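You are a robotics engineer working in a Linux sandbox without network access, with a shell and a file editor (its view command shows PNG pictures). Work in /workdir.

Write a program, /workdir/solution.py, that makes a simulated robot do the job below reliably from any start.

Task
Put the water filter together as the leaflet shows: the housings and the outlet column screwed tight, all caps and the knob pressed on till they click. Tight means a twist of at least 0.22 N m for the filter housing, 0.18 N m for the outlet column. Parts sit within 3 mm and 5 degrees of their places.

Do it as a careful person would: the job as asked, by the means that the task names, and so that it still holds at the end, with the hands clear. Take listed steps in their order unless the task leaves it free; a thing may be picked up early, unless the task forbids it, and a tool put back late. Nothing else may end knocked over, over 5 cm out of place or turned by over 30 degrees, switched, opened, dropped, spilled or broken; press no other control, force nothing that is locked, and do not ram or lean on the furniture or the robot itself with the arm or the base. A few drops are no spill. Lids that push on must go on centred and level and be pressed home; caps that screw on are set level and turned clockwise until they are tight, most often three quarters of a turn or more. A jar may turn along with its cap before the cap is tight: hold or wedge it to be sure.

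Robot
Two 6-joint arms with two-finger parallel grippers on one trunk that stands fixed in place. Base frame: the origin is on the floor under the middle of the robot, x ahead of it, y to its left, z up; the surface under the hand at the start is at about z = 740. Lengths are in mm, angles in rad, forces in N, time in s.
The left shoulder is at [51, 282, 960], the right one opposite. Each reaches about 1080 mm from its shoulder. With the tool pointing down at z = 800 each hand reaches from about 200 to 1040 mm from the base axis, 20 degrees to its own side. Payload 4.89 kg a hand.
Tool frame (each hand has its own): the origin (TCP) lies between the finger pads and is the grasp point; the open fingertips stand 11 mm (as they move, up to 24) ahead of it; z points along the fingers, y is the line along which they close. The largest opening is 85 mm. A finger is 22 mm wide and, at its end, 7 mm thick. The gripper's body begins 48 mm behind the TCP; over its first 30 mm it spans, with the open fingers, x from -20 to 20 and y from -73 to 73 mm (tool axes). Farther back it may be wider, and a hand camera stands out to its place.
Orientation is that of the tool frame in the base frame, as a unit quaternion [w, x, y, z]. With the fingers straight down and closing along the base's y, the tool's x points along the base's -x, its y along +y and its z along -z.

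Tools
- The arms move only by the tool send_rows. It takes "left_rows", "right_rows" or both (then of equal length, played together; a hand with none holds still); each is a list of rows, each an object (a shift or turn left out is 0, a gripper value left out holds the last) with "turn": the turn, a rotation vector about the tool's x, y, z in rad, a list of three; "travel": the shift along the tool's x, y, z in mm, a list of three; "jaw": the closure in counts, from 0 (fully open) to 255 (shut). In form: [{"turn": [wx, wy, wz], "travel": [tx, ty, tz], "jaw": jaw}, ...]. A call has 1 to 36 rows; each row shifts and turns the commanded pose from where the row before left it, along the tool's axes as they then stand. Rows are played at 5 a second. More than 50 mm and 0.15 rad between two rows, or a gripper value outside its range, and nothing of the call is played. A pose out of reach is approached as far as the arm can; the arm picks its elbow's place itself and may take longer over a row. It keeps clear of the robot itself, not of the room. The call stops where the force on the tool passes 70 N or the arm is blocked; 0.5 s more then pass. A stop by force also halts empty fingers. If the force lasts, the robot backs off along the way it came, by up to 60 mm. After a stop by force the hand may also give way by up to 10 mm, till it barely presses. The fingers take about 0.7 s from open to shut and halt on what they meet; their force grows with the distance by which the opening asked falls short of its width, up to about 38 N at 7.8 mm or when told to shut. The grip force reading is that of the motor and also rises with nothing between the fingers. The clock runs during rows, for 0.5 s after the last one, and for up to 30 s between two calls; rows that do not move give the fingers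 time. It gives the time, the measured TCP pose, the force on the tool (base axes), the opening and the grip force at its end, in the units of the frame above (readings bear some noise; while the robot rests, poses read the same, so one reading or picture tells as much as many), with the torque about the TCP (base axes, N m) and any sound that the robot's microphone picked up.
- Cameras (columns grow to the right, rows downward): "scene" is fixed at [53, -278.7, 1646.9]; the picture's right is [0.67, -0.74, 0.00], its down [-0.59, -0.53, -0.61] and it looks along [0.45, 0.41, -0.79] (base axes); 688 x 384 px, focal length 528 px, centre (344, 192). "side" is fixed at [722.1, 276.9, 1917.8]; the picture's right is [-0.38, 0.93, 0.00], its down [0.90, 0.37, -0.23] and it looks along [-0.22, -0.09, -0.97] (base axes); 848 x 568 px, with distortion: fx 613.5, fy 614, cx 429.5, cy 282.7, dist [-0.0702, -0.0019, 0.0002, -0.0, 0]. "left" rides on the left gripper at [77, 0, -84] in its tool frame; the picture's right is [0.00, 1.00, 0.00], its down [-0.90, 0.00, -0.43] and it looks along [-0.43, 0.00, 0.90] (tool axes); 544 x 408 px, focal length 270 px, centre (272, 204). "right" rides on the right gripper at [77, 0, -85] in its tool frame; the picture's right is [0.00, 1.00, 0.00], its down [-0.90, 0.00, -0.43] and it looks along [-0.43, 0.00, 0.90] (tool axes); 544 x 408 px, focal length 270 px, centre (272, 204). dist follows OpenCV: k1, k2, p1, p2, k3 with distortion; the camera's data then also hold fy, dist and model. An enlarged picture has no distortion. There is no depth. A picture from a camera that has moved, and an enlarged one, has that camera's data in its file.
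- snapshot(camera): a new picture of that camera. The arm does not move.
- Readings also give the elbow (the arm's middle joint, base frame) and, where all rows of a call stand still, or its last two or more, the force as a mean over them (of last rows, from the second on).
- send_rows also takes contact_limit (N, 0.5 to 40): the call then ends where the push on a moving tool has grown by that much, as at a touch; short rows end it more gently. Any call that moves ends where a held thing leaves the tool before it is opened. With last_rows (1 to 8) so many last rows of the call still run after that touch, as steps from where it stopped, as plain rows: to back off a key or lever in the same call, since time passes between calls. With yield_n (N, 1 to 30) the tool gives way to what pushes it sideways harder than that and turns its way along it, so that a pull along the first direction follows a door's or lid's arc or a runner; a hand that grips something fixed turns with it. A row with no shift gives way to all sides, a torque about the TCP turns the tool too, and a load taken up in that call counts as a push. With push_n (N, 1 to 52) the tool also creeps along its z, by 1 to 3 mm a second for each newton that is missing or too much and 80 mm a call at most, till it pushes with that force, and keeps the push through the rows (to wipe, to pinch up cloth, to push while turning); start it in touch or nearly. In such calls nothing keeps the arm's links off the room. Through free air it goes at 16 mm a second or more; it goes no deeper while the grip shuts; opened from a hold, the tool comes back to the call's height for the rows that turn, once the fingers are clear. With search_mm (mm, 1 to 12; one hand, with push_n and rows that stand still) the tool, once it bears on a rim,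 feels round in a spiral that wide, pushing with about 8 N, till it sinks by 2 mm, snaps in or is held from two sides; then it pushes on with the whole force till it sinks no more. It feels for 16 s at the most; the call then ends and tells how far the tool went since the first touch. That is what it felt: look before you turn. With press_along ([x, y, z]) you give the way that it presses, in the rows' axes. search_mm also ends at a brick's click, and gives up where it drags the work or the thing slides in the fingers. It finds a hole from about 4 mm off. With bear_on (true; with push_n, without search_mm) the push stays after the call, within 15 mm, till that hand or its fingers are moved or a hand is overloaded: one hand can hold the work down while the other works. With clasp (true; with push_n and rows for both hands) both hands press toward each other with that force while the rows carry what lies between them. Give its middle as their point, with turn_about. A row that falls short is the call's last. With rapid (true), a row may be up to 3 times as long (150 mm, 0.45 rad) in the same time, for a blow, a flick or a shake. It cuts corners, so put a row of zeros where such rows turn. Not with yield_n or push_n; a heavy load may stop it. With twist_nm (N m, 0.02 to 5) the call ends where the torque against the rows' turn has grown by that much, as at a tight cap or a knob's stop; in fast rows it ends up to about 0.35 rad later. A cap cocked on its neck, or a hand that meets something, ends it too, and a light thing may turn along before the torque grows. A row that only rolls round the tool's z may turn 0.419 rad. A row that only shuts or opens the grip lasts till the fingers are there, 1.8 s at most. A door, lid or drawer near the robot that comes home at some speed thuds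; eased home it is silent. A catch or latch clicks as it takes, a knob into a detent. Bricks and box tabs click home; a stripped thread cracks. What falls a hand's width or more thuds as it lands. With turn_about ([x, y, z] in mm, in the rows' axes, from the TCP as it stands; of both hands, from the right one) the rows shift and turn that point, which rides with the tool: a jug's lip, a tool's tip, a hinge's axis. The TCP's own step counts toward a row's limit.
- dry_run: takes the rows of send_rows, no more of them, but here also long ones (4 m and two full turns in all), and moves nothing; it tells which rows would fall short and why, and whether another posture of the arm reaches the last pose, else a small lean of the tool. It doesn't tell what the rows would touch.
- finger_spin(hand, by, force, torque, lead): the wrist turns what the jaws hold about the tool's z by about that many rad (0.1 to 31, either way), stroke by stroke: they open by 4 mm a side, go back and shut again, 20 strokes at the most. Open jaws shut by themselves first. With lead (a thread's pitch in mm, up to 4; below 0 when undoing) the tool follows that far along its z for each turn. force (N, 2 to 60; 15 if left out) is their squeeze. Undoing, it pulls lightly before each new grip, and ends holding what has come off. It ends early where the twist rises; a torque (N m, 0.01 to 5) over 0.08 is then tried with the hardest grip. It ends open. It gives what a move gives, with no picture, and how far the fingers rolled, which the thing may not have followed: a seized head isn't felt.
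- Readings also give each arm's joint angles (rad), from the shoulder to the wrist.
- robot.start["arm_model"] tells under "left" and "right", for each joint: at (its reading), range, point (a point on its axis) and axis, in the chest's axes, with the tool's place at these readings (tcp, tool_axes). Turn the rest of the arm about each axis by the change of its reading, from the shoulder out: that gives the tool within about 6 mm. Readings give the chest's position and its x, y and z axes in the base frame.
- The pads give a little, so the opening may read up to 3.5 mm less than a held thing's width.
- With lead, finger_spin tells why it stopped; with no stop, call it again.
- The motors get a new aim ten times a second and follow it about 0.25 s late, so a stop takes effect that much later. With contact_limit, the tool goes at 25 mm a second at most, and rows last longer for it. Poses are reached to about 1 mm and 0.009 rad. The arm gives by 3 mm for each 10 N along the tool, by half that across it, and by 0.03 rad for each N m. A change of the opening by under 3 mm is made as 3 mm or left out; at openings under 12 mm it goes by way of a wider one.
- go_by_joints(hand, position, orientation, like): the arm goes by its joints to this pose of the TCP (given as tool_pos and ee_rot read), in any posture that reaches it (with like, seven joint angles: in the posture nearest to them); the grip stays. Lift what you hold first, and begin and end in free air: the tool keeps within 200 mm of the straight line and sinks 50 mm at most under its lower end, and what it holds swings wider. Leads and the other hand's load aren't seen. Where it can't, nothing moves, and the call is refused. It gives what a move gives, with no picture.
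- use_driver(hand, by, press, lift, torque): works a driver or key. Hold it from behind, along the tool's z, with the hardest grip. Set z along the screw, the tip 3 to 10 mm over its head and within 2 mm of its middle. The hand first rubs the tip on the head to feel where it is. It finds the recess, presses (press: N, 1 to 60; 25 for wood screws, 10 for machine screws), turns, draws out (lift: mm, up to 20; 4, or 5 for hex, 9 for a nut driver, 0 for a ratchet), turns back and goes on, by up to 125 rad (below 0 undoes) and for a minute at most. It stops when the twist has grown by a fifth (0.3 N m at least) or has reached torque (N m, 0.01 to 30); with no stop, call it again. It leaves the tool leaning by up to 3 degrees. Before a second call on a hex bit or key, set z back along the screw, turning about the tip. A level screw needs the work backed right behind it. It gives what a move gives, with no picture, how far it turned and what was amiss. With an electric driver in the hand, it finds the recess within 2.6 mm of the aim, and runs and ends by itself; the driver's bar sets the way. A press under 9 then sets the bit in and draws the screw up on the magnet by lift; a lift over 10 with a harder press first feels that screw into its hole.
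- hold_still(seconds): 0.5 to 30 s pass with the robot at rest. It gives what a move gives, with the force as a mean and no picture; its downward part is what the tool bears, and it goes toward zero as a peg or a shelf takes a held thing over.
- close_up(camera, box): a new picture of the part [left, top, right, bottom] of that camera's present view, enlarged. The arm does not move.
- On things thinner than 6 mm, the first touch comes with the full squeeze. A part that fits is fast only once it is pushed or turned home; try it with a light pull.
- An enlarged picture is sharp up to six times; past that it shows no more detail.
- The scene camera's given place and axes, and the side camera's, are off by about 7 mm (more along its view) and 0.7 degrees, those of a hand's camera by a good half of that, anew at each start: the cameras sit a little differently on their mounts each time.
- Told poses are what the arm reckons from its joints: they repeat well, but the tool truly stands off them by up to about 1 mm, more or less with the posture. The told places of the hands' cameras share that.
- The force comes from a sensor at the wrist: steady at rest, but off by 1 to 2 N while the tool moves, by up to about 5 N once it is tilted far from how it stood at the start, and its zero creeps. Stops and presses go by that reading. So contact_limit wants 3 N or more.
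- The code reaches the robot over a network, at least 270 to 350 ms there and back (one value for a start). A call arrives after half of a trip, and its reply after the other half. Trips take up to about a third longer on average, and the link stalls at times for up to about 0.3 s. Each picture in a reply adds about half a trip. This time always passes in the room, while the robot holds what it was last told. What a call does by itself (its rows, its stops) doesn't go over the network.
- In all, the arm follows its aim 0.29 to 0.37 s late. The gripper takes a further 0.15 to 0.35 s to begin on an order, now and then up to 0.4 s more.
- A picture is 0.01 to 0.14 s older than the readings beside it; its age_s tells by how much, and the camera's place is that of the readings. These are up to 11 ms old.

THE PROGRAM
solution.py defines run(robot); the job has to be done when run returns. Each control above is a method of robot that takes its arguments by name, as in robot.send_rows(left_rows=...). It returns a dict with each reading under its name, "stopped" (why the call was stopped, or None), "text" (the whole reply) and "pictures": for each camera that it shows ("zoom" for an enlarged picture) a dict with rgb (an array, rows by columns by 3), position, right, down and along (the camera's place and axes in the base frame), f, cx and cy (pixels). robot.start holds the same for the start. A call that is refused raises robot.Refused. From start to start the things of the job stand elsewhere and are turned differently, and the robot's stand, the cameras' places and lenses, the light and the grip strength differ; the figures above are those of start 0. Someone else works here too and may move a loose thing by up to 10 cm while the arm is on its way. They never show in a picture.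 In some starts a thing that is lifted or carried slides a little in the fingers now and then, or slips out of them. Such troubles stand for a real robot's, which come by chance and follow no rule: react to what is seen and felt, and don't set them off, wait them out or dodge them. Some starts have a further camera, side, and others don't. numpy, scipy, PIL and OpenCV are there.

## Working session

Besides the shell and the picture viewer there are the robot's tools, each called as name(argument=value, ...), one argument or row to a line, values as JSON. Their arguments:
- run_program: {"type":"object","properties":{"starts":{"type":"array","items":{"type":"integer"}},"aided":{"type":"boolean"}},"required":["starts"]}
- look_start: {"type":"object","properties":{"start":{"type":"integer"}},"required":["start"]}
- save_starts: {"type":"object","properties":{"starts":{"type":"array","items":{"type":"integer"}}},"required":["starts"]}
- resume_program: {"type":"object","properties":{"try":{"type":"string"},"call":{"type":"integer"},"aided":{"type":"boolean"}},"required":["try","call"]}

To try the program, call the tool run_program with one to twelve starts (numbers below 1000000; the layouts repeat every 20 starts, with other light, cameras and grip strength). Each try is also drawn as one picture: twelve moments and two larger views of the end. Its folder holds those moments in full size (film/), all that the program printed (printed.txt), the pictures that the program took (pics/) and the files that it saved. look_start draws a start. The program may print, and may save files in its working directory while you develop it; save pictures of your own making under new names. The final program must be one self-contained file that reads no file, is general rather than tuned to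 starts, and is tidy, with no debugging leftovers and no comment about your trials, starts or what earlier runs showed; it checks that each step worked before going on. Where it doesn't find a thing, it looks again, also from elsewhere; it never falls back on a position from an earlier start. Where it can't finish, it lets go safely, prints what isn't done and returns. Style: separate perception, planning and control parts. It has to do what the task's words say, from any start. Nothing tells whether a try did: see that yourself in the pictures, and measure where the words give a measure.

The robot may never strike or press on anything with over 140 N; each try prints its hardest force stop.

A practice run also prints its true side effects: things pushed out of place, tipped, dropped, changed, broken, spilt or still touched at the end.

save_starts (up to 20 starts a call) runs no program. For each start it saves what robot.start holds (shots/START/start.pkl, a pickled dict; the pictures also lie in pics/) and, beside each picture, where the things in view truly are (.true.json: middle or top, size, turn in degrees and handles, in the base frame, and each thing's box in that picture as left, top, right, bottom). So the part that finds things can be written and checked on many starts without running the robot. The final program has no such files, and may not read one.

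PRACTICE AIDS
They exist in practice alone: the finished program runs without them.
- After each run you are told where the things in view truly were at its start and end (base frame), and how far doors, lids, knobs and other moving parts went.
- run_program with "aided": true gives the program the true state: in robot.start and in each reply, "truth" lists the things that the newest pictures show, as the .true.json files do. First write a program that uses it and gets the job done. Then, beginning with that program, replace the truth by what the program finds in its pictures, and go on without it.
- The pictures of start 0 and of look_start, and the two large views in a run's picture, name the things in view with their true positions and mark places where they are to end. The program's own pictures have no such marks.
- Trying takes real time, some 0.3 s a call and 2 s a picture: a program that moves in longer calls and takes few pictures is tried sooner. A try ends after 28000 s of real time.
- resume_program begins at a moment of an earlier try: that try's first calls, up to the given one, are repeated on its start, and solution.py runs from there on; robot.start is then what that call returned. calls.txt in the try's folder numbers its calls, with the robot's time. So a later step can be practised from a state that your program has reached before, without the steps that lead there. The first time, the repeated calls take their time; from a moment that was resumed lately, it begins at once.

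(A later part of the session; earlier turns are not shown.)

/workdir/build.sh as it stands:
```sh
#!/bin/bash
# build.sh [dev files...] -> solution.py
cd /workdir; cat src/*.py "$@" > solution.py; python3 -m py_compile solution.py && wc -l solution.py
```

```bash
cd /workdir && ./build.sh dev/log.py dev/drop.py && cat dev/log.py
```

```text
2647 solution.py


# ---------------- development logging (not part of the final program) ----------------
import pickle, time, traceback
np.set_printoptions(precision=2, suppress=True, linewidth=200)
_LOG = open("log.txt", "w"); _N = [0]; _JOB = [None]; _CLOCK = [0.0]; _CALLS = [0]; _T0 = time.time()
def _log(*a):
    print("c%d t%.0f" % (_CALLS[0], _CLOCK[0]), *a, file=_LOG); _LOG.flush()
def _shot(name, view, pieces, others=()):
    im = view.rgb.copy()
    for u in view.project(view.outline(pieces, others, 8)[0]):
        cv2.circle(im, tuple(np.round(u * 16).astype(int).tolist()), 14, (255, 0, 255), -1, cv2.LINE_AA, 4)
    _N[0] += 1; cv2.imwrite("v%03d_%s.jpg" % (_N[0], name.replace(" ", "_")), im[..., ::-1]); return "v%03d" % _N[0]
def plain(x):
        if isinstance(x, View): return ("View", dict(rgb=x.rgb, position=x.told.p, right=x.told.R[:, 0], down=x.told.R[:, 1], along=x.told.R[:, 2], f=x.f, cx=x.centre[0] + .5, cy=x.centre[1] + .5), x.hand, plain(x.told.inverse() @ x.pose), plain(x.hand_pieces))
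        if isinstance(x, Kind): return ("Kind", x.name)
        if isinstance(x, (Pose, Round, Block, Part)): return (type(x).__name__, {k: plain(v) for k, v in x.__dict__.items()})
        if isinstance(x, list): return [plain(y) for y in x]
        if isinstance(x, dict): return ("dict", [(plain(k), plain(v)) for k, v in x.items()])
        return x
def unplain(x):
    if isinstance(x, list): return [unplain(y) for y in x]
    if isinstance(x, tuple) and x and isinstance(x[0], str):
        if x[0] == "Kind": return next(k for k in KINDS if k.name == x[1])
        if x[0] == "dict": return {unplain(k): unplain(v) for k, v in x[1]}
        if x[0] in ("Pose", "Round", "Block", "Part"): return globals()[x[0]](**{k: unplain(v) for k, v in x[1].items()})
    return x
def _keep(name, *data):
    pickle.dump([plain(d) for d in data], open(name + ".pkl", "wb"))
_ALL = open("all.txt", "w"); _STATE = None
class _Robot:
    def __init__(s, r): s.r = r; s.start = r.start; s.Refused = r.Refused
    def __getattr__(s, name):
        def call(**kw):
            _CALLS[0] += 1; rep = getattr(s.r, name)(**kw); _CLOCK[0] = rep.get("clock", _CLOCK[0])
            ex = {k: str(v)[:160] for k, v in rep.items() if not k.startswith(("left_", "right_", "chest", "stopped in")) and "joints allow" not in k and k not in ("text", "pictures", "clock", "truth", "arm_model", "stops so far") and v is not None}
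            if "changed by as much" in ex.get("stopped", ""): ex["stopped"] = "touch"
            h = kw.get("hand") or kw.get("camera") or ("left" if "left_rows" in kw else "right")
            if name not in ("snapshot", "close_up"):
                print("c%d t%.1f real %.0f" % (_CALLS[0], _CLOCK[0], time.time() - _T0), name, h, len(kw.get(h + "_rows", [])), {k: v for k, v in kw.items() if "rows" not in k and k != "press_along"}, "aim", _JOB[0].arms[h].aim.p, "at", rep.get(h + "_tool_pos"), "F", rep.get(h + "_ft_force"), "T", rep.get(h + "_wrist_torque"), "open", rep.get(h + "_opening"), rep.get(h + "_grasp_force"), ex, file=_ALL); _ALL.flush()
            if name not in ("snapshot", "close_up") and (ex or "push_n" in kw):
                _log("     ", name, {k: v for k, v in kw.items() if "rows" not in k and k != "press_along"}, ex, rep.get(h + "_tool_pos"), "F", rep.get(h + "_ft_force"), "open", rep.get(h + "_opening"))
            return rep
        return call
def _wrap(owner, name, after):
    get = (lambda: owner[name]) if isinstance(owner, dict) else (lambda: getattr(owner, name))
    f = get()
    def g(*a, **k):
        r = f(*a, **k); after(r, *a, **k); return r
    owner.__setitem__(name, g) if isinstance(owner, dict) else setattr(owner, name, g)
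_ang = lambda T: "%.0f/%.0f" % (math.degrees(wrap(yaw_of(T.R[:, 1]) - math.pi / 2)), math.degrees(math.asin(T.R[2, 0])))
def _a_part(r, part, views, reach, others, freely=False):
    if reach == 10.0:
        n = _shot("part_" + part.kind.name, views[0], placed(part.kind.model, r.pose), others); _keep(n, part, views, reach, list(others))
        _log("   sight", n, r.pose.p, "d", r.pose.p - part.pose.p, "dyaw %.1f" % math.degrees(turn_of(r.pose.R @ part.pose.R.T)[2]), "sup %.2f scale %.3f" % (r.support, r.scale))
def _a_held(r, view, tool, kind, hold):
    n = _shot("held_" + kind.name, view, placed(kind.model, tool @ r.pose)); _keep(n, view, tool, kind, hold)
    _log("   held ", n, "d", r.pose.p - hold.p, "turn", np.degrees(turn_of(r.pose.R @ hold.R.T)), "sup %.2f scale %.3f" % (r.support, r.scale))
def _a_guide(r, view, base, stack, guide, others):
    n = _shot("guide", view, placed(stack, r[0].pose), others); _keep(n, view, base, stack, guide, others)
    _log("   guide", n, "d", r[0].pose.p - base.p, "alone", r[1].p - r[0].pose.p, "sup %.2f scale %.3f" % (r[0].support, r[0].scale))
def _a_seated(r, view, kind, seat, others):
    n = _shot("seated_" + kind.name, view, placed(kind.model, r.pose), others); _keep(n, view, kind, seat, list(others))
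    _log("   seated", n, "d", r.pose.p - seat.p, "turn", np.degrees(turn_of(r.pose.R @ seat.R.T)), "sup %.2f scale %.3f" % (r.support, r.scale))
_wrap(globals(), "fit_seated", _a_seated); _wrap(globals(), "shows_socket", lambda r, view, part: r and _log("   SOCKET"))
_wrap(globals(), "fit_part", _a_part); _wrap(globals(), "fit_held", _a_held); _wrap(globals(), "fit_guide", _a_guide)
_wrap(globals(), "calibrate", lambda r, st, b: _log("calibrated", [len(v) for v in st], r[0].p, np.degrees(turn_of(r[0].R)), r[1].p, "%.2f" % math.degrees(yaw_of(r[1].R[:, 0]))))
_wrap(Planner, "next_move", lambda T, s, step, *a: _log("NUDGE", T.part.kind.name, T.hand, T.start.p.round(), _ang(T.start), T.way, T.overlap) if isinstance(T, Nudge) else _log(T.part.kind.name, step.x, T.hand, "STAGE" if T.staged else "", T.pick.p.round(), _ang(T.pick), T.opening, "->", T.place.p.round(), _ang(T.place), "cost %.1f" % T.cost, "real %.0f" % (time.time() - _T0)))
_wrap(Job, "insert", lambda r, s, arm, step, place: _log("   insert", r, "foot %.1f" % s.foot(arm), "rest", step.rest))
_wrap(Job, "press", lambda r, s, arm, step, force, side=0: _log("   press %.1f" % r, force, arm.heard))
_wrap(Job, "take", lambda r, s, arm, T: _log("   take", r, s.arms[T.hand].opening, s.arms[T.hand].grip))
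_wrap(Job, "find_base", lambda r, s: _log("   find_base", s.scene.base.p, "%.2f" % math.degrees(yaw_of(s.scene.base.R[:, 0]))))
_wrap(Job, "overview", lambda r, s: _keep("overview", r))
_brief = lambda p: "%s/%d:%.2f" % (p.middle.round().astype(int).tolist(), math.degrees(p.pose.lean), p.score)
_wrap(Survey, "find", lambda r, s, kind, expected, known: isinstance(s, Search) or _log("   find", kind.name, *map(_brief, r[:kind.count + 1])))
_wrap(Search, "guesses", lambda r, s, expected: (_log("   guesses", s.kind.name, *map(_brief, r[:4])), _keep("search%d" % _CALLS[0], s.views, s.kind, s.known, _JOB[0].scene.lookalikes(s.kind), s.floors, expected.astype(np.float16))))
def _a_best(r, s, spot, poses=()):
    if poses:
        n = [_shot("insp_" + s.kind.name, v, r.pieces, s.known) for v in s.views][0]; _keep("insp%d" % _CALLS[0], s.views, s.kind, s.known, _JOB[0].scene.lookalikes(s.kind), s.floors, spot, list(poses))
        _log("   inspect", n, len(s.views), _brief(r), "rest", _brief(at_rest(r)))
_wrap(Search, "best_at", _a_best)
def _a_socket(r, view, part): _keep("socket%d_%d" % (_CALLS[0], r), view, part)
_wrap(globals(), "shows_socket", _a_socket)
def _a_survey(r, s):
    sc = s.scene; _keep("scene", sc.table, sc.leaflets, sc.base, sc.relief.heights, sc.loose, {h: (a.correction.p, a.correction.R) for h, a in s.arms.items()}, s.tone)
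_wrap(Job, "survey", _a_survey)
_wrap(Job, "__init__", lambda r, s, robot: _JOB.__setitem__(0, s))
_do, _survey = Job.do, Job.survey
def _do_logged(s, step):
    sc, index = s.scene, [(q.kind, q.x) for q in leaflet_steps()].index((step.kind, step.x))
    if _STATE and index < len(sc.fitted): return
    _keep("state%02d" % index, dict(call=_CALLS[0], table=sc.table, leaflets=sc.leaflets, base=sc.base, heights=sc.relief.heights.astype(np.uint8), rail=sc.rail, loose=sc.loose, fitted=sc.fitted,
        corr={h: a.correction for h, a in s.arms.items()}, tone=s.tone, busy=s.busy, last=s.last_seen))
    _log("==== STEP", index, step.kind.name, "real %.0f" % (time.time() - _T0), "cpu %.0f" % time.process_time(), "rss %d" % (__import__("resource").getrusage(0).ru_maxrss // 1024))
    _do(s, step)
def _survey_or_state(s):
    if not _STATE: return _survey(s)
    import base64, zlib
    d = unplain(pickle.loads(zlib.decompress(base64.b64decode(_STATE)))[0]); _CALLS[0] = d["call"]
    s.scene = Scene(d["table"], d["leaflets"], d["base"], d["heights"].astype(np.float32)); s.scene.rail, s.scene.loose, s.scene.fitted = d["rail"], d["loose"], d["fitted"]
    s.planner, s.tone, s.busy, s.last_seen = Planner(s.scene, s.kinematics), d["tone"], d["busy"], d["last"]
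    for h, a in s.arms.items(): a.correction = d["corr"][h]
Job.do, Job.survey = _do_logged, _survey_or_state
_print = print; _SETBACKS = [10]
def print(*a, **k):
    if "file" not in k:
        _log("PRINT", *a); _SETBACKS[0] -= 1
        if _SETBACKS[0] == -1 and "Trying" in a[0]: raise NoWay("DEV: too many setbacks")
    _print(*a, **k)
_run = run
def run(robot):
    try: _run(_Robot(robot))
    except Exception: _log(traceback.format_exc()); raise
    _print("calls", _CALLS[0], "clock", _CLOCK[0], "real %.0f" % (time.time() - _T0))
```

run_program(
  starts=[0,1,2,3,4,5,6,8,9,10],
  aided=true,
)

```text
start 0: the program ran to its end; ended at 2030 s after 754 calls; force stops 0; side effects: none; picture: runs/027_start0/film.png
truly, at the start (base frame, mm): filter base middle [601.0, 201.0, 764.0], turned -93.0 degrees; housing seal middle [423.0, 315.0, 758.0], turned -91.0 degrees; riser pipe middle [580.0, -19.0, 798.0], turned -97.0 degrees; sediment cartridge middle [500.0, 402.0, 776.0], turned -151.0 degrees; housing seal middle [422.0, 227.0, 758.0], turned -91.0 degrees; riser pipe middle [625.0, -25.0, 798.0], turned -97.0 degrees; carbon cartridge middle [377.0, 402.0, 776.0], turned -26.0 degrees; housing seal middle [421.0, 139.0, 758.0], turned -91.0 degrees; riser pipe middle [669.0, -30.0, 798.0], turned -97.0 degrees; resin cartridge middle [655.0, 647.0, 776.0], turned 54.0 degrees; outlet washer middle [421.0, 72.0, 758.0], turned -91.0 degrees; filter spout middle [836.0, -128.0, 760.0], turned 60.0 degrees; retainer cap middle [695.0, 91.0, 748.0], turned -136.0 degrees; filter housing middle [408.0, 516.0, 769.0], turned -53.0 degrees; retainer cap middle [484.0, -5.0, 748.0], turned 131.0 degrees; filter housing middle [563.0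, 621.0, 769.0], turned -74.0 degrees
truly, at the end (base frame, mm): filter base middle [601.0, 200.0, 764.0], turned -93.0 degrees; housing seal middle [605.0, 301.0, 774.0], turned -93.0 degrees; riser pipe middle [606.0, 300.0, 824.0], turned -118.0 degrees; sediment cartridge middle [606.0, 300.0, 825.0], turned -165.0 degrees; housing seal middle [602.0, 215.0, 774.0], turned -92.0 degrees; riser pipe middle [602.0, 214.0, 824.0], turned -64.0 degrees; carbon cartridge middle [602.0, 214.0, 825.0], turned -42.0 degrees; housing seal middle [598.0, 129.0, 774.0], turned -71.0 degrees; riser pipe middle [598.0, 128.0, 824.0], turned -111.0 degrees; resin cartridge middle [598.0, 129.0, 825.0], turned -31.0 degrees; outlet washer middle [595.0, 56.0, 774.0], turned -12.0 degrees; filter spout middle [556.0, 57.0, 912.0], turned -92.0 degrees; retainer cap middle [598.0, 128.0, 870.0], turned -166.0 degrees; filter housing middle [602.0, 214.0, 834.0], turned -131.0 degrees; retainer cap middle [606.0, 300.0, 870.0], turned 145.0 degrees; filter housing middle [598.0, 128.0, 834.0], turned 156.0 degrees
FAILED: []
calls 754 clock 2029.3 real 3695

start 1: the program ran to its end; ended at 2208 s after 834 calls; force stops 0; side effects: none; picture: runs/027_start1/film.png
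truly, at the start (base frame, mm): filter base middle [582.0, 200.0, 764.0], turned -86.0 degrees; housing seal middle [440.0, 261.0, 758.0], turned -103.0 degrees; riser pipe middle [526.0, -22.0, 798.0], turned -100.0 degrees; sediment cartridge middle [324.0, 415.0, 776.0], turned -108.0 degrees; housing seal middle [420.0, 175.0, 758.0], turned -103.0 degrees; riser pipe middle [571.0, -29.0, 798.0], turned -100.0 degrees; carbon cartridge middle [662.0, 631.0, 776.0], turned 62.0 degrees; housing seal middle [400.0, 90.0, 758.0], turned -103.0 degrees; riser pipe middle [615.0, -36.0, 798.0], turned -100.0 degrees; resin cartridge middle [470.0, 656.0, 776.0], turned -80.0 degrees; outlet washer middle [384.0, 24.0, 758.0], turned -103.0 degrees; filter spout middle [526.0, -95.0, 760.0], turned -86.0 degrees; retainer cap middle [648.0, -226.0, 748.0], turned 49.0 degrees; filter housing middle [539.0, 482.0, 769.0], turned 102.0 degrees; retainer cap middle [764.0, -119.0, 748.0], turned 106.0 degrees; filter housing middle [422.0, 430.0, 769.0], turned 13.0 degrees
truly, at the end (base frame, mm): filter base middle [582.0, 200.0, 764.0], turned -86.0 degrees; housing seal middle [576.0, 299.0, 774.0], turned -105.0 degrees; riser pipe middle [587.0, 128.0, 824.0], turned -98.0 degrees; sediment cartridge middle [576.0, 299.0, 825.0], turned -136.0 degrees; housing seal middle [581.0, 213.0, 774.0], turned -87.0 degrees; riser pipe middle [576.0, 299.0, 824.0], turned -69.0 degrees; carbon cartridge middle [581.0, 213.0, 825.0], turned 116.0 degrees; housing seal middle [587.0, 128.0, 774.0], turned -94.0 degrees; riser pipe middle [581.0, 214.0, 824.0], turned -82.0 degrees; resin cartridge middle [588.0, 128.0, 825.0], turned -150.0 degrees; outlet washer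 middle [592.0, 55.0, 774.0], turned 24.0 degrees; filter spout middle [553.0, 54.0, 912.0], turned -88.0 degrees; retainer cap middle [581.0, 214.0, 870.0], turned 50.0 degrees; filter housing middle [576.0, 300.0, 834.0], turned -166.0 degrees; retainer cap middle [576.0, 299.0, 870.0], turned 136.0 degrees; filter housing middle [581.0, 214.0, 834.0], turned 173.0 degrees
FAILED: ['the inlet cap is not to be seen']
calls 834 clock 2207.4 real 3777

start 2: the program ran to its end; ended at 1153 s after 522 calls; force stops 0; side effects: none; picture: runs/027_start2/film.png
truly, at the start (base frame, mm): filter base middle [613.0, 153.0, 764.0], turned 81.0 degrees; housing seal middle [471.0, 264.0, 758.0], turned -91.0 degrees; riser pipe middle [542.0, -101.0, 798.0], turned -79.0 degrees; sediment cartridge middle [390.0, 210.0, 776.0], turned 65.0 degrees; housing seal middle [470.0, 176.0, 758.0], turned -91.0 degrees; riser pipe middle [586.0, -92.0, 798.0], turned -79.0 degrees; carbon cartridge middle [381.0, 299.0, 776.0], turned -51.0 degrees; housing seal middle [468.0, 88.0, 758.0], turned -91.0 degrees; riser pipe middle [630.0, -84.0, 798.0], turned -79.0 degrees; resin cartridge middle [708.0, 441.0, 776.0], turned 7.0 degrees; outlet washer middle [467.0, 21.0, 758.0], turned -91.0 degrees; filter spout middle [646.0, -202.0, 760.0], turned -99.0 degrees; retainer cap middle [461.0, -49.0, 748.0], turned -71.0 degrees; filter housing middle [452.0, 423.0, 769.0], turned -54.0 degrees; retainer cap middle [394.0, -167.0, 748.0], turned 125.0 degrees; filter housing middle [408.0, 561.0, 769.0], turned -9.0 degrees
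truly, at the end (base frame, mm): filter base middle [614.0, 153.0, 764.0], turned 81.0 degrees; housing seal middle [485.0, 280.0, 755.0], turned -56.0 degrees; riser pipe middle [542.0, -101.0, 798.0], turned -79.0 degrees; sediment cartridge middle [390.0, 210.0, 776.0], turned 65.0 degrees; housing seal middle [469.0, 184.0, 758.0], turned -94.0 degrees; riser pipe middle [586.0, -92.0, 798.0], turned -79.0 degrees; carbon cartridge middle [381.0, 299.0, 776.0], turned -51.0 degrees; housing seal middle [470.0, 90.0, 758.0], turned -92.0 degrees; riser pipe middle [630.0, -84.0, 798.0], turned -79.0 degrees; resin cartridge middle [708.0, 441.0, 776.0], turned 7.0 degrees; outlet washer middle [637.0, 296.0, 774.0], turned -38.0 degrees; filter spout middle [666.0, -186.0, 752.0], turned 173.0 degrees; retainer cap middle [461.0, -49.0, 748.0], turned -71.0 degrees; filter housing middle [452.0, 423.0, 769.0], turned -54.0 degrees; retainer cap middle [394.0, -167.0, 748.0], turned 125.0 degrees; filter housing middle [408.0, 561.0, 769.0], turned -9.0 degrees
FAILED: ['the seal could not be fitted', 'the seal could not be fitted', 'the seal could not be fitted', 'no grasp reaches the spout']
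calls 522 clock 1152.6 real 1506

start 3: the program ran to its end; ended at 2006 s after 854 calls; force stops 0; side effects: none; picture: runs/027_start3/film.png
truly, at the start (base frame, mm): filter base middle [600.0, 159.0, 764.0], turned -83.0 degrees; housing seal middle [421.0, 337.0, 758.0], turned -80.0 degrees; riser pipe middle [527.0, -69.0, 798.0], turned -103.0 degrees; sediment cartridge middle [335.0, 109.0, 776.0], turned 39.0 degrees; housing seal middle [437.0, 251.0, 758.0], turned -80.0 degrees; riser pipe middle [571.0, -79.0, 798.0], turned -103.0 degrees; carbon cartridge middle [569.0, 451.0, 776.0], turned 149.0 degrees; housing seal middle [452.0, 164.0, 758.0], turned -80.0 degrees; riser pipe middle [614.0, -89.0, 798.0], turned -103.0 degrees; resin cartridge middle [439.0, 592.0, 776.0], turned -26.0 degrees; outlet washer middle [464.0, 98.0, 758.0], turned -80.0 degrees; filter spout middle [401.0, -21.0, 760.0], turned 58.0 degrees; retainer cap middle [488.0, -163.0, 748.0], turned -48.0 degrees; filter housing middle [450.0, 476.0, 769.0], turned -174.0 degrees; retainer cap middle [429.0, -121.0, 748.0], turned -107.0 degrees; filter housing middle [632.0, 601.0, 769.0], turned -34.0 degrees
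truly, at the end (base frame, mm): filter base middle [600.0, 159.0, 764.0], turned -83.0 degrees; housing seal middle [598.0, 173.0, 774.0], turned -114.0 degrees; riser pipe middle [527.0, -69.0, 798.0], turned -103.0 degrees; sediment cartridge middle [591.0, 259.0, 833.0], turned 69.0 degrees; housing seal middle [591.0, 261.0, 791.0], turned -152.0 degrees; riser pipe middle [599.0, 172.0, 824.0], turned -88.0 degrees; carbon cartridge middle [599.0, 172.0, 825.0], turned 120.0 degrees; housing seal middle [542.0, 247.0, 791.0], turned -79.0 degrees; riser pipe middle [590.0, 258.0, 824.0], turned -96.0 degrees; resin cartridge middle [439.0, 592.0, 776.0], turned -26.0 degrees; outlet washer middle [619.0, 15.0, 774.0], turned -65.0 degrees; filter spout middle [580.0, 10.0, 912.0], turned -82.0 degrees; retainer cap middle [488.0, -163.0, 748.0], turned -48.0 degrees; filter housing middle [750.0, 535.0, 769.0], turned -1.0 degrees; retainer cap middle [599.0, 172.0, 870.0], turned -78.0 degrees; filter housing middle [632.0, 601.0, 769.0], turned -34.0 degrees
FAILED: ['the seal could not be fitted', 'the sediment cartridge is not to be seen']
calls 854 clock 2005.7 real 2948

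start 4: the program ran to its end; ended at 2019 s after 776 calls; force stops 0; side effects: none; picture: runs/027_start4/film.png
truly, at the start (base frame, mm): filter base middle [493.0, 197.0, 764.0], turned -89.0 degrees; housing seal middle [300.0, 339.0, 758.0], turned -89.0 degrees; riser pipe middle [437.0, -30.0, 798.0], turned -90.0 degrees; sediment cartridge middle [219.0, 355.0, 776.0], turned 19.0 degrees; housing seal middle [302.0, 251.0, 758.0], turned -89.0 degrees; riser pipe middle [482.0, -30.0, 798.0], turned -90.0 degrees; carbon cartridge middle [281.0, 561.0, 776.0], turned -177.0 degrees; housing seal middle [304.0, 163.0, 758.0], turned -89.0 degrees; riser pipe middle [527.0, -30.0, 798.0], turned -90.0 degrees; resin cartridge middle [210.0, 281.0, 776.0], turned -179.0 degrees; outlet washer middle [306.0, 97.0, 758.0], turned -89.0 degrees; filter spout middle [377.0, -88.0, 760.0], turned -94.0 degrees; retainer cap middle [470.0, -179.0, 748.0], turned 14.0 degrees; filter housing middle [455.0, 644.0, 769.0], turned -104.0 degrees; retainer cap middle [388.0, -175.0, 748.0], turned -105.0 degrees; filter housing middle [330.0, 488.0, 769.0], turned 175.0 degrees
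truly, at the end (base frame, mm): filter base middle [492.0, 197.0, 764.0], turned -89.0 degrees; housing seal middle [494.0, 126.0, 786.0], turned -16.0 degrees; riser pipe middle [437.0, -30.0, 798.0], turned -90.0 degrees; sediment cartridge middle [491.0, 297.0, 825.0], turned 33.0 degrees; housing seal middle [492.0, 211.0, 774.0], turned 16.0 degrees; riser pipe middle [492.0, 211.0, 824.0], turned -64.0 degrees; carbon cartridge middle [492.0, 211.0, 825.0], turned 108.0 degrees; housing seal middle [492.0, 297.0, 774.0], turned -79.0 degrees; riser pipe middle [492.0, 297.0, 824.0], turned -53.0 degrees; resin cartridge middle [210.0, 281.0, 776.0], turned -179.0 degrees; outlet washer middle [494.0, 52.0, 774.0], turned -66.0 degrees; filter spout middle [455.0, 52.0, 912.0], turned -90.0 degrees; retainer cap middle [492.0, 211.0, 870.0], turned -78.0 degrees; filter housing middle [455.0, 644.0, 769.0], turned -104.0 degrees; retainer cap middle [492.0, 297.0, 870.0], turned 30.0 degrees; filter housing middle [492.0, 211.0, 834.0], turned -33.0 degrees
FAILED: ['no free spot for the inlet cap', 'no grasp reaches the seal']
calls 776 clock 2019.0 real 3241

start 5: the program ran to its end; ended at 1047 s after 495 calls; force stops 0; side effects: none; picture: runs/027_start5/film.png
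truly, at the start (base frame, mm): filter base middle [517.0, 57.0, 764.0], turned -95.0 degrees; housing seal middle [376.0, 205.0, 758.0], turned -89.0 degrees; riser pipe middle [467.0, -214.0, 798.0], turned -86.0 degrees; sediment cartridge middle [296.0, 225.0, 776.0], turned 124.0 degrees; housing seal middle [377.0, 117.0, 758.0], turned -89.0 degrees; riser pipe middle [512.0, -210.0, 798.0], turned -86.0 degrees; carbon cartridge middle [420.0, 435.0, 776.0], turned -33.0 degrees; housing seal middle [378.0, 29.0, 758.0], turned -89.0 degrees; riser pipe middle [557.0, -207.0, 798.0], turned -86.0 degrees; resin cartridge middle [605.0, 339.0, 776.0], turned 21.0 degrees; outlet washer middle [379.0, -38.0, 758.0], turned -89.0 degrees; filter spout middle [342.0, -180.0, 760.0], turned -169.0 degrees; retainer cap middle [345.0, -295.0, 748.0], turned -64.0 degrees; filter housing middle [459.0, 323.0, 769.0], turned 10.0 degrees; retainer cap middle [467.0, -336.0, 748.0], turned -167.0 degrees; filter housing middle [520.0, 472.0, 769.0], turned 110.0 degrees
truly, at the end (base frame, mm): filter base middle [517.0, 57.0, 764.0], turned -95.0 degrees; housing seal middle [380.0, 210.0, 758.0], turned -90.0 degrees; riser pipe middle [467.0, -215.0, 798.0], turned -85.0 degrees; sediment cartridge middle [296.0, 225.0, 776.0], turned 124.0 degrees; housing seal middle [388.0, 131.0, 758.0], turned -87.0 degrees; riser pipe middle [512.0, -211.0, 798.0], turned -85.0 degrees; carbon cartridge middle [420.0, 435.0, 776.0], turned -33.0 degrees; housing seal middle [380.0, 34.0, 758.0], turned -90.0 degrees; riser pipe middle [557.0, -207.0, 798.0], turned -85.0 degrees; resin cartridge middle [605.0, 339.0, 776.0], turned 21.0 degrees; outlet washer middle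 [506.0, -88.0, 774.0], turned -48.0 degrees; filter spout middle [467.0, -85.0, 912.0], turned -94.0 degrees; retainer cap middle [345.0, -295.0, 748.0], turned -64.0 degrees; filter housing middle [459.0, 323.0, 769.0], turned 10.0 degrees; retainer cap middle [467.0, -336.0, 748.0], turned -167.0 degrees; filter housing middle [520.0, 472.0, 769.0], turned 110.0 degrees
FAILED: ['the seal could not be fitted', 'the seal could not be fitted', 'the seal could not be fitted']
calls 495 clock 1046.4 real 1436

start 6: the program ran to its end; ended at 1857 s after 702 calls; force stops 0; side effects: none; picture: runs/027_start6/film.png
truly, at the start (base frame, mm): filter base middle [516.0, 246.0, 764.0], turned -90.0 degrees; housing seal middle [412.0, 369.0, 758.0], turned -89.0 degrees; riser pipe middle [463.0, -40.0, 798.0], turned -60.0 degrees; sediment cartridge middle [485.0, 624.0, 776.0], turned 175.0 degrees; housing seal middle [413.0, 281.0, 758.0], turned -89.0 degrees; riser pipe middle [502.0, -18.0, 798.0], turned -60.0 degrees; carbon cartridge middle [381.0, 483.0, 776.0], turned 165.0 degrees; housing seal middle [414.0, 193.0, 758.0], turned -89.0 degrees; riser pipe middle [542.0, 5.0, 798.0], turned -60.0 degrees; resin cartridge middle [455.0, 485.0, 776.0], turned -94.0 degrees; outlet washer middle [415.0, 126.0, 758.0], turned -89.0 degrees; filter spout middle [362.0, -148.0, 760.0], turned 172.0 degrees; retainer cap middle [341.0, 73.0, 748.0], turned 28.0 degrees; filter housing middle [377.0, 622.0, 769.0], turned -69.0 degrees; retainer cap middle [453.0, -148.0, 748.0], turned -80.0 degrees; filter housing middle [322.0, 382.0, 769.0], turned 85.0 degrees
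truly, at the end (base frame, mm): filter base middle [516.0, 247.0, 764.0], turned -90.0 degrees; housing seal middle [514.0, 185.0, 787.0], turned -123.0 degrees; riser pipe middle [463.0, -40.0, 798.0], turned -60.0 degrees; sediment cartridge middle [515.0, 347.0, 825.0], turned 146.0 degrees; housing seal middle [516.0, 261.0, 774.0], turned -122.0 degrees; riser pipe middle [516.0, 261.0, 824.0], turned -59.0 degrees; carbon cartridge middle [516.0, 260.0, 825.0], turned -38.0 degrees; housing seal middle [516.0, 347.0, 774.0], turned -60.0 degrees; riser pipe middle [516.0, 347.0, 824.0], turned -47.0 degrees; resin cartridge middle [455.0, 485.0, 776.0], turned -94.0 degrees; outlet washer middle [516.0, 102.0, 774.0], turned -89.0 degrees; filter spout middle [476.0, 102.0, 910.0], turned -91.0 degrees; retainer cap middle [341.0, 73.0, 748.0], turned 28.0 degrees; filter housing middle [516.0, 261.0, 834.0], turned -28.0 degrees; retainer cap middle [516.0, 347.0, 870.0], turned -20.0 degrees; filter housing middle [516.0, 347.0, 834.0], turned -165.0 degrees
FAILED: ['no grasp reaches the seal']
calls 702 clock 1856.6 real 2963

start 8: the program ran to its end; ended at 2758 s after 1045 calls; force stops 0; side effects: none; picture: runs/027_start8/film.png
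truly, at the start (base frame, mm): filter base middle [553.0, 139.0, 764.0], turned -91.0 degrees; housing seal middle [319.0, 240.0, 758.0], turned -87.0 degrees; riser pipe middle [413.0, -158.0, 798.0], turned -63.0 degrees; sediment cartridge middle [589.0, 459.0, 776.0], turned -162.0 degrees; housing seal middle [323.0, 152.0, 758.0], turned -87.0 degrees; riser pipe middle [453.0, -137.0, 798.0], turned -63.0 degrees; carbon cartridge middle [712.0, 435.0, 776.0], turned 101.0 degrees; housing seal middle [328.0, 64.0, 758.0], turned -87.0 degrees; riser pipe middle [493.0, -116.0, 798.0], turned -63.0 degrees; resin cartridge middle [425.0, 180.0, 776.0], turned -1.0 degrees; outlet washer middle [331.0, -2.0, 758.0], turned -87.0 degrees; filter spout middle [698.0, -187.0, 760.0], turned -60.0 degrees; retainer cap middle [332.0, -218.0, 748.0], turned 9.0 degrees; filter housing middle [347.0, 516.0, 769.0], turned -45.0 degrees; retainer cap middle [272.0, -200.0, 748.0], turned -35.0 degrees; filter housing middle [489.0, 399.0, 769.0], turned -108.0 degrees
truly, at the end (base frame, mm): filter base middle [552.0, 139.0, 764.0], turned -92.0 degrees; housing seal middle [550.0, 68.0, 774.0], turned -47.0 degrees; riser pipe middle [553.0, 154.0, 824.0], turned -19.0 degrees; sediment cartridge middle [556.0, 239.0, 825.0], turned -176.0 degrees; housing seal middle [555.0, 239.0, 774.0], turned -99.0 degrees; riser pipe middle [550.0, 67.0, 824.0], turned -147.0 degrees; carbon cartridge middle [553.0, 154.0, 825.0], turned 11.0 degrees; housing seal middle [553.0, 154.0, 774.0], turned -83.0 degrees; riser pipe middle [555.0, 239.0, 824.0], turned -48.0 degrees; resin cartridge middle [551.0, 67.0, 825.0], turned -16.0 degrees; outlet washer middle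 [548.0, -5.0, 774.0], turned 24.0 degrees; filter spout middle [509.0, -4.0, 910.0], turned -92.0 degrees; retainer cap middle [550.0, 67.0, 870.0], turned -101.0 degrees; filter housing middle [550.0, 67.0, 834.0], turned -143.0 degrees; retainer cap middle [555.0, 239.0, 870.0], turned 40.0 degrees; filter housing middle [555.0, 239.0, 834.0], turned -5.0 degrees
FAILED: ['the inlet cap is not to be seen', 'the knob is not to be seen']
calls 1045 clock 2757.5 real 4585

start 9: the program ran to its end; ended at 2669 s after 1041 calls; force stops 0; side effects: wf housing1 on the floor; picture: runs/027_start9/film.png
truly, at the start (base frame, mm): filter base middle [598.0, 265.0, 764.0], turned -89.0 degrees; housing seal middle [489.0, 432.0, 758.0], turned -91.0 degrees; riser pipe middle [589.0, 35.0, 798.0], turned -89.0 degrees; sediment cartridge middle [483.0, 571.0, 776.0], turned 169.0 degrees; housing seal middle [488.0, 344.0, 758.0], turned -91.0 degrees; riser pipe middle [634.0, 36.0, 798.0], turned -89.0 degrees; carbon cartridge middle [570.0, 500.0, 776.0], turned -136.0 degrees; housing seal middle [487.0, 256.0, 758.0], turned -91.0 degrees; riser pipe middle [679.0, 36.0, 798.0], turned -89.0 degrees; resin cartridge middle [644.0, 536.0, 776.0], turned 135.0 degrees; outlet washer middle [486.0, 190.0, 758.0], turned -91.0 degrees; filter spout middle [703.0, -127.0, 760.0], turned 106.0 degrees; retainer cap middle [496.0, -156.0, 748.0], turned 144.0 degrees; filter housing middle [383.0, 712.0, 769.0], turned -3.0 degrees; retainer cap middle [372.0, 320.0, 748.0], turned -87.0 degrees; filter housing middle [380.0, 470.0, 769.0], turned 120.0 degrees
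truly, at the end (base frame, mm): filter base middle [598.0, 266.0, 764.0], turned -89.0 degrees; housing seal middle [596.0, 366.0, 774.0], turned -110.0 degrees; riser pipe middle [600.0, 194.0, 824.0], turned 81.0 degrees; sediment cartridge middle [596.0, 366.0, 825.0], turned 111.0 degrees; housing seal middle [598.0, 281.0, 774.0], turned -111.0 degrees; riser pipe middle [598.0, 280.0, 824.0], turned -59.0 degrees; carbon cartridge middle [598.0, 280.0, 825.0], turned 110.0 degrees; housing seal middle [600.0, 195.0, 774.0], turned -84.0 degrees; riser pipe middle [596.0, 366.0, 824.0], turned -58.0 degrees; resin cartridge middle [599.0, 194.0, 825.0], turned 90.0 degrees; outlet washer middle [602.0, 121.0, 774.0], turned -108.0 degrees; filter spout middle [563.0, 119.0, 912.0], turned -87.0 degrees; retainer cap middle [600.0, 194.0, 870.0], turned -80.0 degrees; filter housing middle [598.0, 280.0, 834.0], turned -174.0 degrees; retainer cap middle [596.0, 366.0, 870.0], turned -72.0 degrees; filter housing middle [-120.0, 387.0, 29.0], turned 98.0 degrees
FAILED: ['the housing is not to be seen']
calls 1041 clock 2668.8 real 4408

start 10: the program ran to its end; ended at 1931 s after 822 calls; force stops 0; side effects: none; picture: runs/027_start10/film.png
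truly, at the start (base frame, mm): filter base middle [526.0, 249.0, 764.0], turned -99.0 degrees; housing seal middle [365.0, 305.0, 758.0], turned -93.0 degrees; riser pipe middle [439.0, -27.0, 798.0], turned -93.0 degrees; sediment cartridge middle [641.0, 530.0, 776.0], turned 169.0 degrees; housing seal middle [361.0, 217.0, 758.0], turned -93.0 degrees; riser pipe middle [484.0, -29.0, 798.0], turned -93.0 degrees; carbon cartridge middle [309.0, 396.0, 776.0], turned -169.0 degrees; housing seal middle [356.0, 129.0, 758.0], turned -93.0 degrees; riser pipe middle [529.0, -31.0, 798.0], turned -93.0 degrees; resin cartridge middle [414.0, 693.0, 776.0], turned -72.0 degrees; outlet washer middle [353.0, 63.0, 758.0], turned -93.0 degrees; filter spout middle [477.0, -97.0, 760.0], turned -100.0 degrees; retainer cap middle [334.0, -31.0, 748.0], turned 96.0 degrees; filter housing middle [292.0, 565.0, 769.0], turned -86.0 degrees; retainer cap middle [725.0, -114.0, 748.0], turned -101.0 degrees; filter housing middle [469.0, 533.0, 769.0], turned -55.0 degrees
truly, at the end (base frame, mm): filter base middle [526.0, 249.0, 764.0], turned -98.0 degrees; housing seal middle [528.0, 264.0, 774.0], turned -79.0 degrees; riser pipe middle [528.0, 263.0, 824.0], turned -61.0 degrees; sediment cartridge middle [540.0, 348.0, 825.0], turned 148.0 degrees; housing seal middle [541.0, 348.0, 774.0], turned -48.0 degrees; riser pipe middle [541.0, 348.0, 824.0], turned -48.0 degrees; carbon cartridge middle [528.0, 263.0, 825.0], turned 171.0 degrees; housing seal middle [516.0, 180.0, 786.0], turned -88.0 degrees; riser pipe middle [398.0, 47.0, 746.0], turned -1.0 degrees; resin cartridge middle [414.0, 693.0, 776.0], turned -72.0 degrees; outlet washer middle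 [504.0, 105.0, 774.0], turned -39.0 degrees; filter spout middle [466.0, 112.0, 912.0], turned -99.0 degrees; retainer cap middle [431.0, 107.0, 748.0], turned 155.0 degrees; filter housing middle [292.0, 565.0, 769.0], turned -86.0 degrees; retainer cap middle [528.0, 263.0, 870.0], turned -71.0 degrees; filter housing middle [540.0, 348.0, 834.0], turned -141.0 degrees
FAILED: ['the seal could not be fitted', 'the housing could not be fitted']
calls 822 clock 1931.2 real 2894
```

```bash
cd /workdir && cp -r src /tmp/src_027 && sed -n '/==== STEP 1 /,/==== STEP 3 /p' runs/027_start5/log.txt | cut -c1-230 | head -90
```

```text
c85 t160 ==== STEP 1 seal real 220 cpu 23 rss 455
c85 t160 seal -100.0 left  [384. 143. 782.] -15/0 20.4 -> [532. 183. 798.] -15/-0 cost 1.6 real 221
c87 t163    sight v008 [377.34 117.68 755.75] d [-0.33 -0.04  0.2 ] dyaw 0.0 sup 0.96 scale 1.009
c92 t173 PRINT Trying again: the fingers missed the seal.
c92 t173 seal -100.0 left  [384. 143. 782.] -15/-0 20.4 -> [532. 183. 798.] -15/-0 cost 1.6 real 239
c93 t173    TRUE housing seal (376.0, 206.0, 758.0) 0 yaw -89.0
c93 t173    TRUE housing seal (377.0, 118.0, 758.0) 0 yaw -90.0
c93 t173    TRUE housing seal (378.0, 30.0, 758.0) 0 yaw -89.0
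c93 t173    TRUE outlet washer (379.0, -37.0, 758.0) 0 yaw -89.0
c93 t173    sight v009 [377.04 118.29 755.91] d [-0.31  0.62  0.16] dyaw -0.0 sup 0.96 scale 1.007
c98 t184 PRINT Trying again: the fingers missed the seal.
c98 t184 seal -100.0 left  [384. 144. 782.] -15/-0 20.4 -> [532. 183. 798.] -15/-0 cost 1.6 real 256
c99 t184    TRUE housing seal (377.0, 119.0, 758.0) 0 yaw -91.0
c99 t184    sight v010 [376.93 119.73 756.05] d [-0.11  1.43  0.13] dyaw 0.0 sup 0.96 scale 1.006
c104 t194 PRINT Trying again: the fingers missed the seal.
c104 t194 seal -100.0 left  [390. 142. 782.] -30/-0 20.4 -> [532. 183. 798.] -15/-0 cost 1.5 real 273
c106 t197    TRUE housing seal (377.0, 206.0, 758.0) 0 yaw -89.0
c106 t197    TRUE housing seal (377.0, 120.0, 758.0) 0 yaw -91.0
c106 t197    sight v011 [376.91 121.23 756.19] d [-0.02  1.5   0.14] dyaw 0.0 sup 0.98 scale 1.006
c111 t207 PRINT Trying again: the fingers missed the seal.
c111 t207 seal -100.0 left  [390. 144. 782.] -30/-0 20.4 -> [532. 183. 798.] -15/-0 cost 1.5 real 293
c112 t207    TRUE housing seal (377.0, 207.0, 758.0) 0 yaw -89.0
c112 t207    TRUE housing seal (378.0, 122.0, 758.0) 0 yaw -91.0
c112 t207    TRUE housing seal (379.0, 31.0, 758.0) 0 yaw -89.0
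c112 t207    TRUE outlet washer (380.0, -36.0, 758.0) 0 yaw -89.0
c112 t207    sight v012 [378.19 122.65 756.27] d [1.28 1.42 0.08] dyaw 0.0 sup 0.97 scale 1.004
c117 t217 PRINT Trying again: the fingers missed the seal.
c117 t217 seal -100.0 left  [391. 145. 782.] -30/-0 20.4 -> [532. 183. 798.] -15/-0 cost 1.5 real 311
c118 t217    TRUE housing seal (379.0, 122.0, 758.0) 0 yaw -90.0
c118 t217    sight v013 [378.6  122.33 756.32] d [ 0.41 -0.33  0.06] dyaw -0.0 sup 0.98 scale 1.002
c123 t228 PRINT Trying again: the fingers missed the seal.
c123 t228 seal -100.0 left  [392. 145. 783.] -30/-0 20.4 -> [532. 183. 798.] -15/-0 cost 1.5 real 327
c124 t228    TRUE housing seal (378.0, 207.0, 758.0) 0 yaw -89.0
c124 t228    TRUE housing seal (379.0, 123.0, 758.0) 0 yaw -92.0
c124 t228    sight v014 [378.39 123.66 756.4 ] d [-0.21  1.34  0.07] dyaw 0.0 sup 0.98 scale 1.003
c129 t239 PRINT Trying again: the fingers missed the seal.
c129 t239 seal -100.0 left  [391. 146. 783.] -30/-0 20.4 -> [532. 183. 798.] -15/-0 cost 1.5 real 343
c130 t239    TRUE housing seal (377.0, 126.0, 758.0) 0 yaw -97.0
c130 t239    sight v015 [376.58 126.89 756.46] d [-1.8   3.23  0.06] dyaw -0.0 sup 0.98 scale 1.003
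c135 t251 PRINT Trying again: the fingers missed the seal.
c135 t251 seal -100.0 left  [395. 145. 783.] -45/-0 20.4 -> [532. 183. 798.] -15/-0 cost 1.5 real 357
c137 t253    TRUE housing seal (379.0, 208.0, 758.0) 0 yaw -90.0
c137 t253    TRUE housing seal (377.0, 128.0, 758.0) 0 yaw -100.0
c137 t253    TRUE housing seal (380.0, 32.0, 758.0) 0 yaw -90.0
c137 t253    TRUE outlet washer (380.0, -35.0, 758.0) 0 yaw -89.0
c137 t253    sight v016 [376.59 128.93 756.52] d [0.   2.04 0.06] dyaw 0.0 sup 0.98 scale 1.003
c142 t262 PRINT Trying again: the fingers missed the seal.
c142 t262 seal -100.0 left  [395. 147. 783.] -45/-0 20.4 -> [532. 183. 798.] -15/-0 cost 1.5 real 371
c143 t262    TRUE housing seal (380.0, 210.0, 758.0) 0 yaw -90.0
c143 t262    TRUE housing seal (386.0, 130.0, 758.0) 0 yaw -86.0
c143 t262    TRUE housing seal (381.0, 34.0, 758.0) 0 yaw -90.0
c143 t262    TRUE outlet washer (381.0, -33.0, 758.0) 0 yaw -90.0
c143 t262    sight v017 [385.55 130.44 756.58] d [8.97 1.5  0.06] dyaw 0.0 sup 0.97 scale 1.003
c143 t262    take False 20.0 0.1
c143 t262 seal -100.0 left  [411. 137. 783.] -75/-0 20.4 -> [532. 183. 798.] -15/-0 cost 1.3 real 374
c145 t267    sight v018 [385.59 130.9  756.62] d [0.04 0.46 0.04] dyaw 0.0 sup 0.98 scale 1.002
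c150 t276 PRINT Trying again: the fingers missed the seal.
c150 t276 seal -100.0 left  [411. 138. 783.] -75/-0 20.4 -> [532. 183. 798.] -15/-0 cost 1.3 real 390
c151 t276    sight v019 [386.23 131.07 756.67] d [0.64 0.17 0.05] dyaw 0.0 sup 0.98 scale 1.002
c156 t287 PRINT Trying again: the fingers missed the seal.
c156 t287 ==== FAILED the seal could not be fitted
c156 t287 ==== STEP 2 seal real 401 cpu 39 rss 455
c156 t287 seal -14.0 left  [412. 138. 783.] -75/-0 20.4 -> [525.  97. 798.] -15/-0 cost 1.3 real 405
c157 t287    TRUE housing seal (387.0, 131.0, 758.0) 0 yaw -87.0
c157 t287    sight v020 [386.66 131.3  756.72] d [0.43 0.23 0.04] dyaw 0.0 sup 0.98 scale 1.002
c162 t298 PRINT Trying again: the fingers missed the seal.
c162 t298 seal -14.0 left  [409. 144. 783.] -60/-0 20.4 -> [525.  97. 798.] -15/-0 cost 1.3 real 420
c164 t301    sight v021 [386.19 131.41 756.73] d [-0.46  0.1   0.01] dyaw 0.0 sup 0.98 scale 1.000
c169 t310 PRINT Trying again: the fingers missed the seal.
c169 t310 seal -14.0 left  [412. 138. 783.] -75/-0 20.4 -> [525.  97. 798.] -15/-0 cost 1.3 real 434
c171 t312    sight v022 [386.71 131.65 756.76] d [0.52 0.24 0.03] dyaw 0.0 sup 0.98 scale 1.001
c176 t322 PRINT Trying again: the fingers missed the seal.
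c176 t322 seal -14.0 left  [409. 145. 783.] -60/-0 20.4 -> [525.  97. 798.] -15/-0 cost 1.3 real 450
c178 t325    sight v023 [387.17 132.27 756.77] d [0.46 0.62 0.01] dyaw -0.0 sup 0.98 scale 1.000
c183 t334 PRINT Trying again: the fingers missed the seal.
c183 t334 seal -14.0 left  [410. 145. 783.] -60/-0 20.4 -> [525.  97. 798.] -15/-0 cost 1.3 real 465
c184 t334    sight v024 [387.12 132.23 756.79] d [-0.05 -0.04  0.02] dyaw 0.0 sup 0.98 scale 1.001
c192 t348 PRINT Trying again: the fingers missed the seal.
c192 t348 seal -14.0 left  [410. 145. 783.] -60/-0 20.4 -> [525.  97. 798.] -15/-0 cost 1.3 real 484
c194 t351    sight v025 [387.23 132.36 756.81] d [0.11 0.13 0.02] dyaw -0.0 sup 0.97 scale 1.001
c199 t360 PRINT Trying again: the fingers missed the seal.
c199 t360 seal -14.0 left  [410. 145. 783.] -60/-0 20.4 -> [525.  97. 798.] -15/-0 cost 1.3 real 501
c200 t360    TRUE housing seal (388.0, 132.0, 758.0) 0 yaw -87.0
c200 t360    sight v026 [387.56 132.71 756.82] d [0.33 0.35 0.02] dyaw 0.0 sup 0.98 scale 1.001
c205 t371 PRINT Trying again: the fingers missed the seal.
c205 t371 seal -14.0 left  [410. 146. 783.] -60/-0 20.4 -> [525.  97. 798.] -15/-0 cost 1.3 real 518
c206 t371    TRUE housing seal (389.0, 132.0, 758.0) 17 yaw -87.0
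c206 t371    sight v027 [389.03 131.11 756.83] d [ 1.47 -1.6   0.01] dyaw 0.0 sup 0.32 scale 1.000
c211 t382 PRINT Trying again: the fingers missed the seal.
c211 t382 seal -14.0 left  [412. 144. 783.] -60/-0 20.4 -> [525.  97. 798.] -15/-0 cost 1.3 real 533
```

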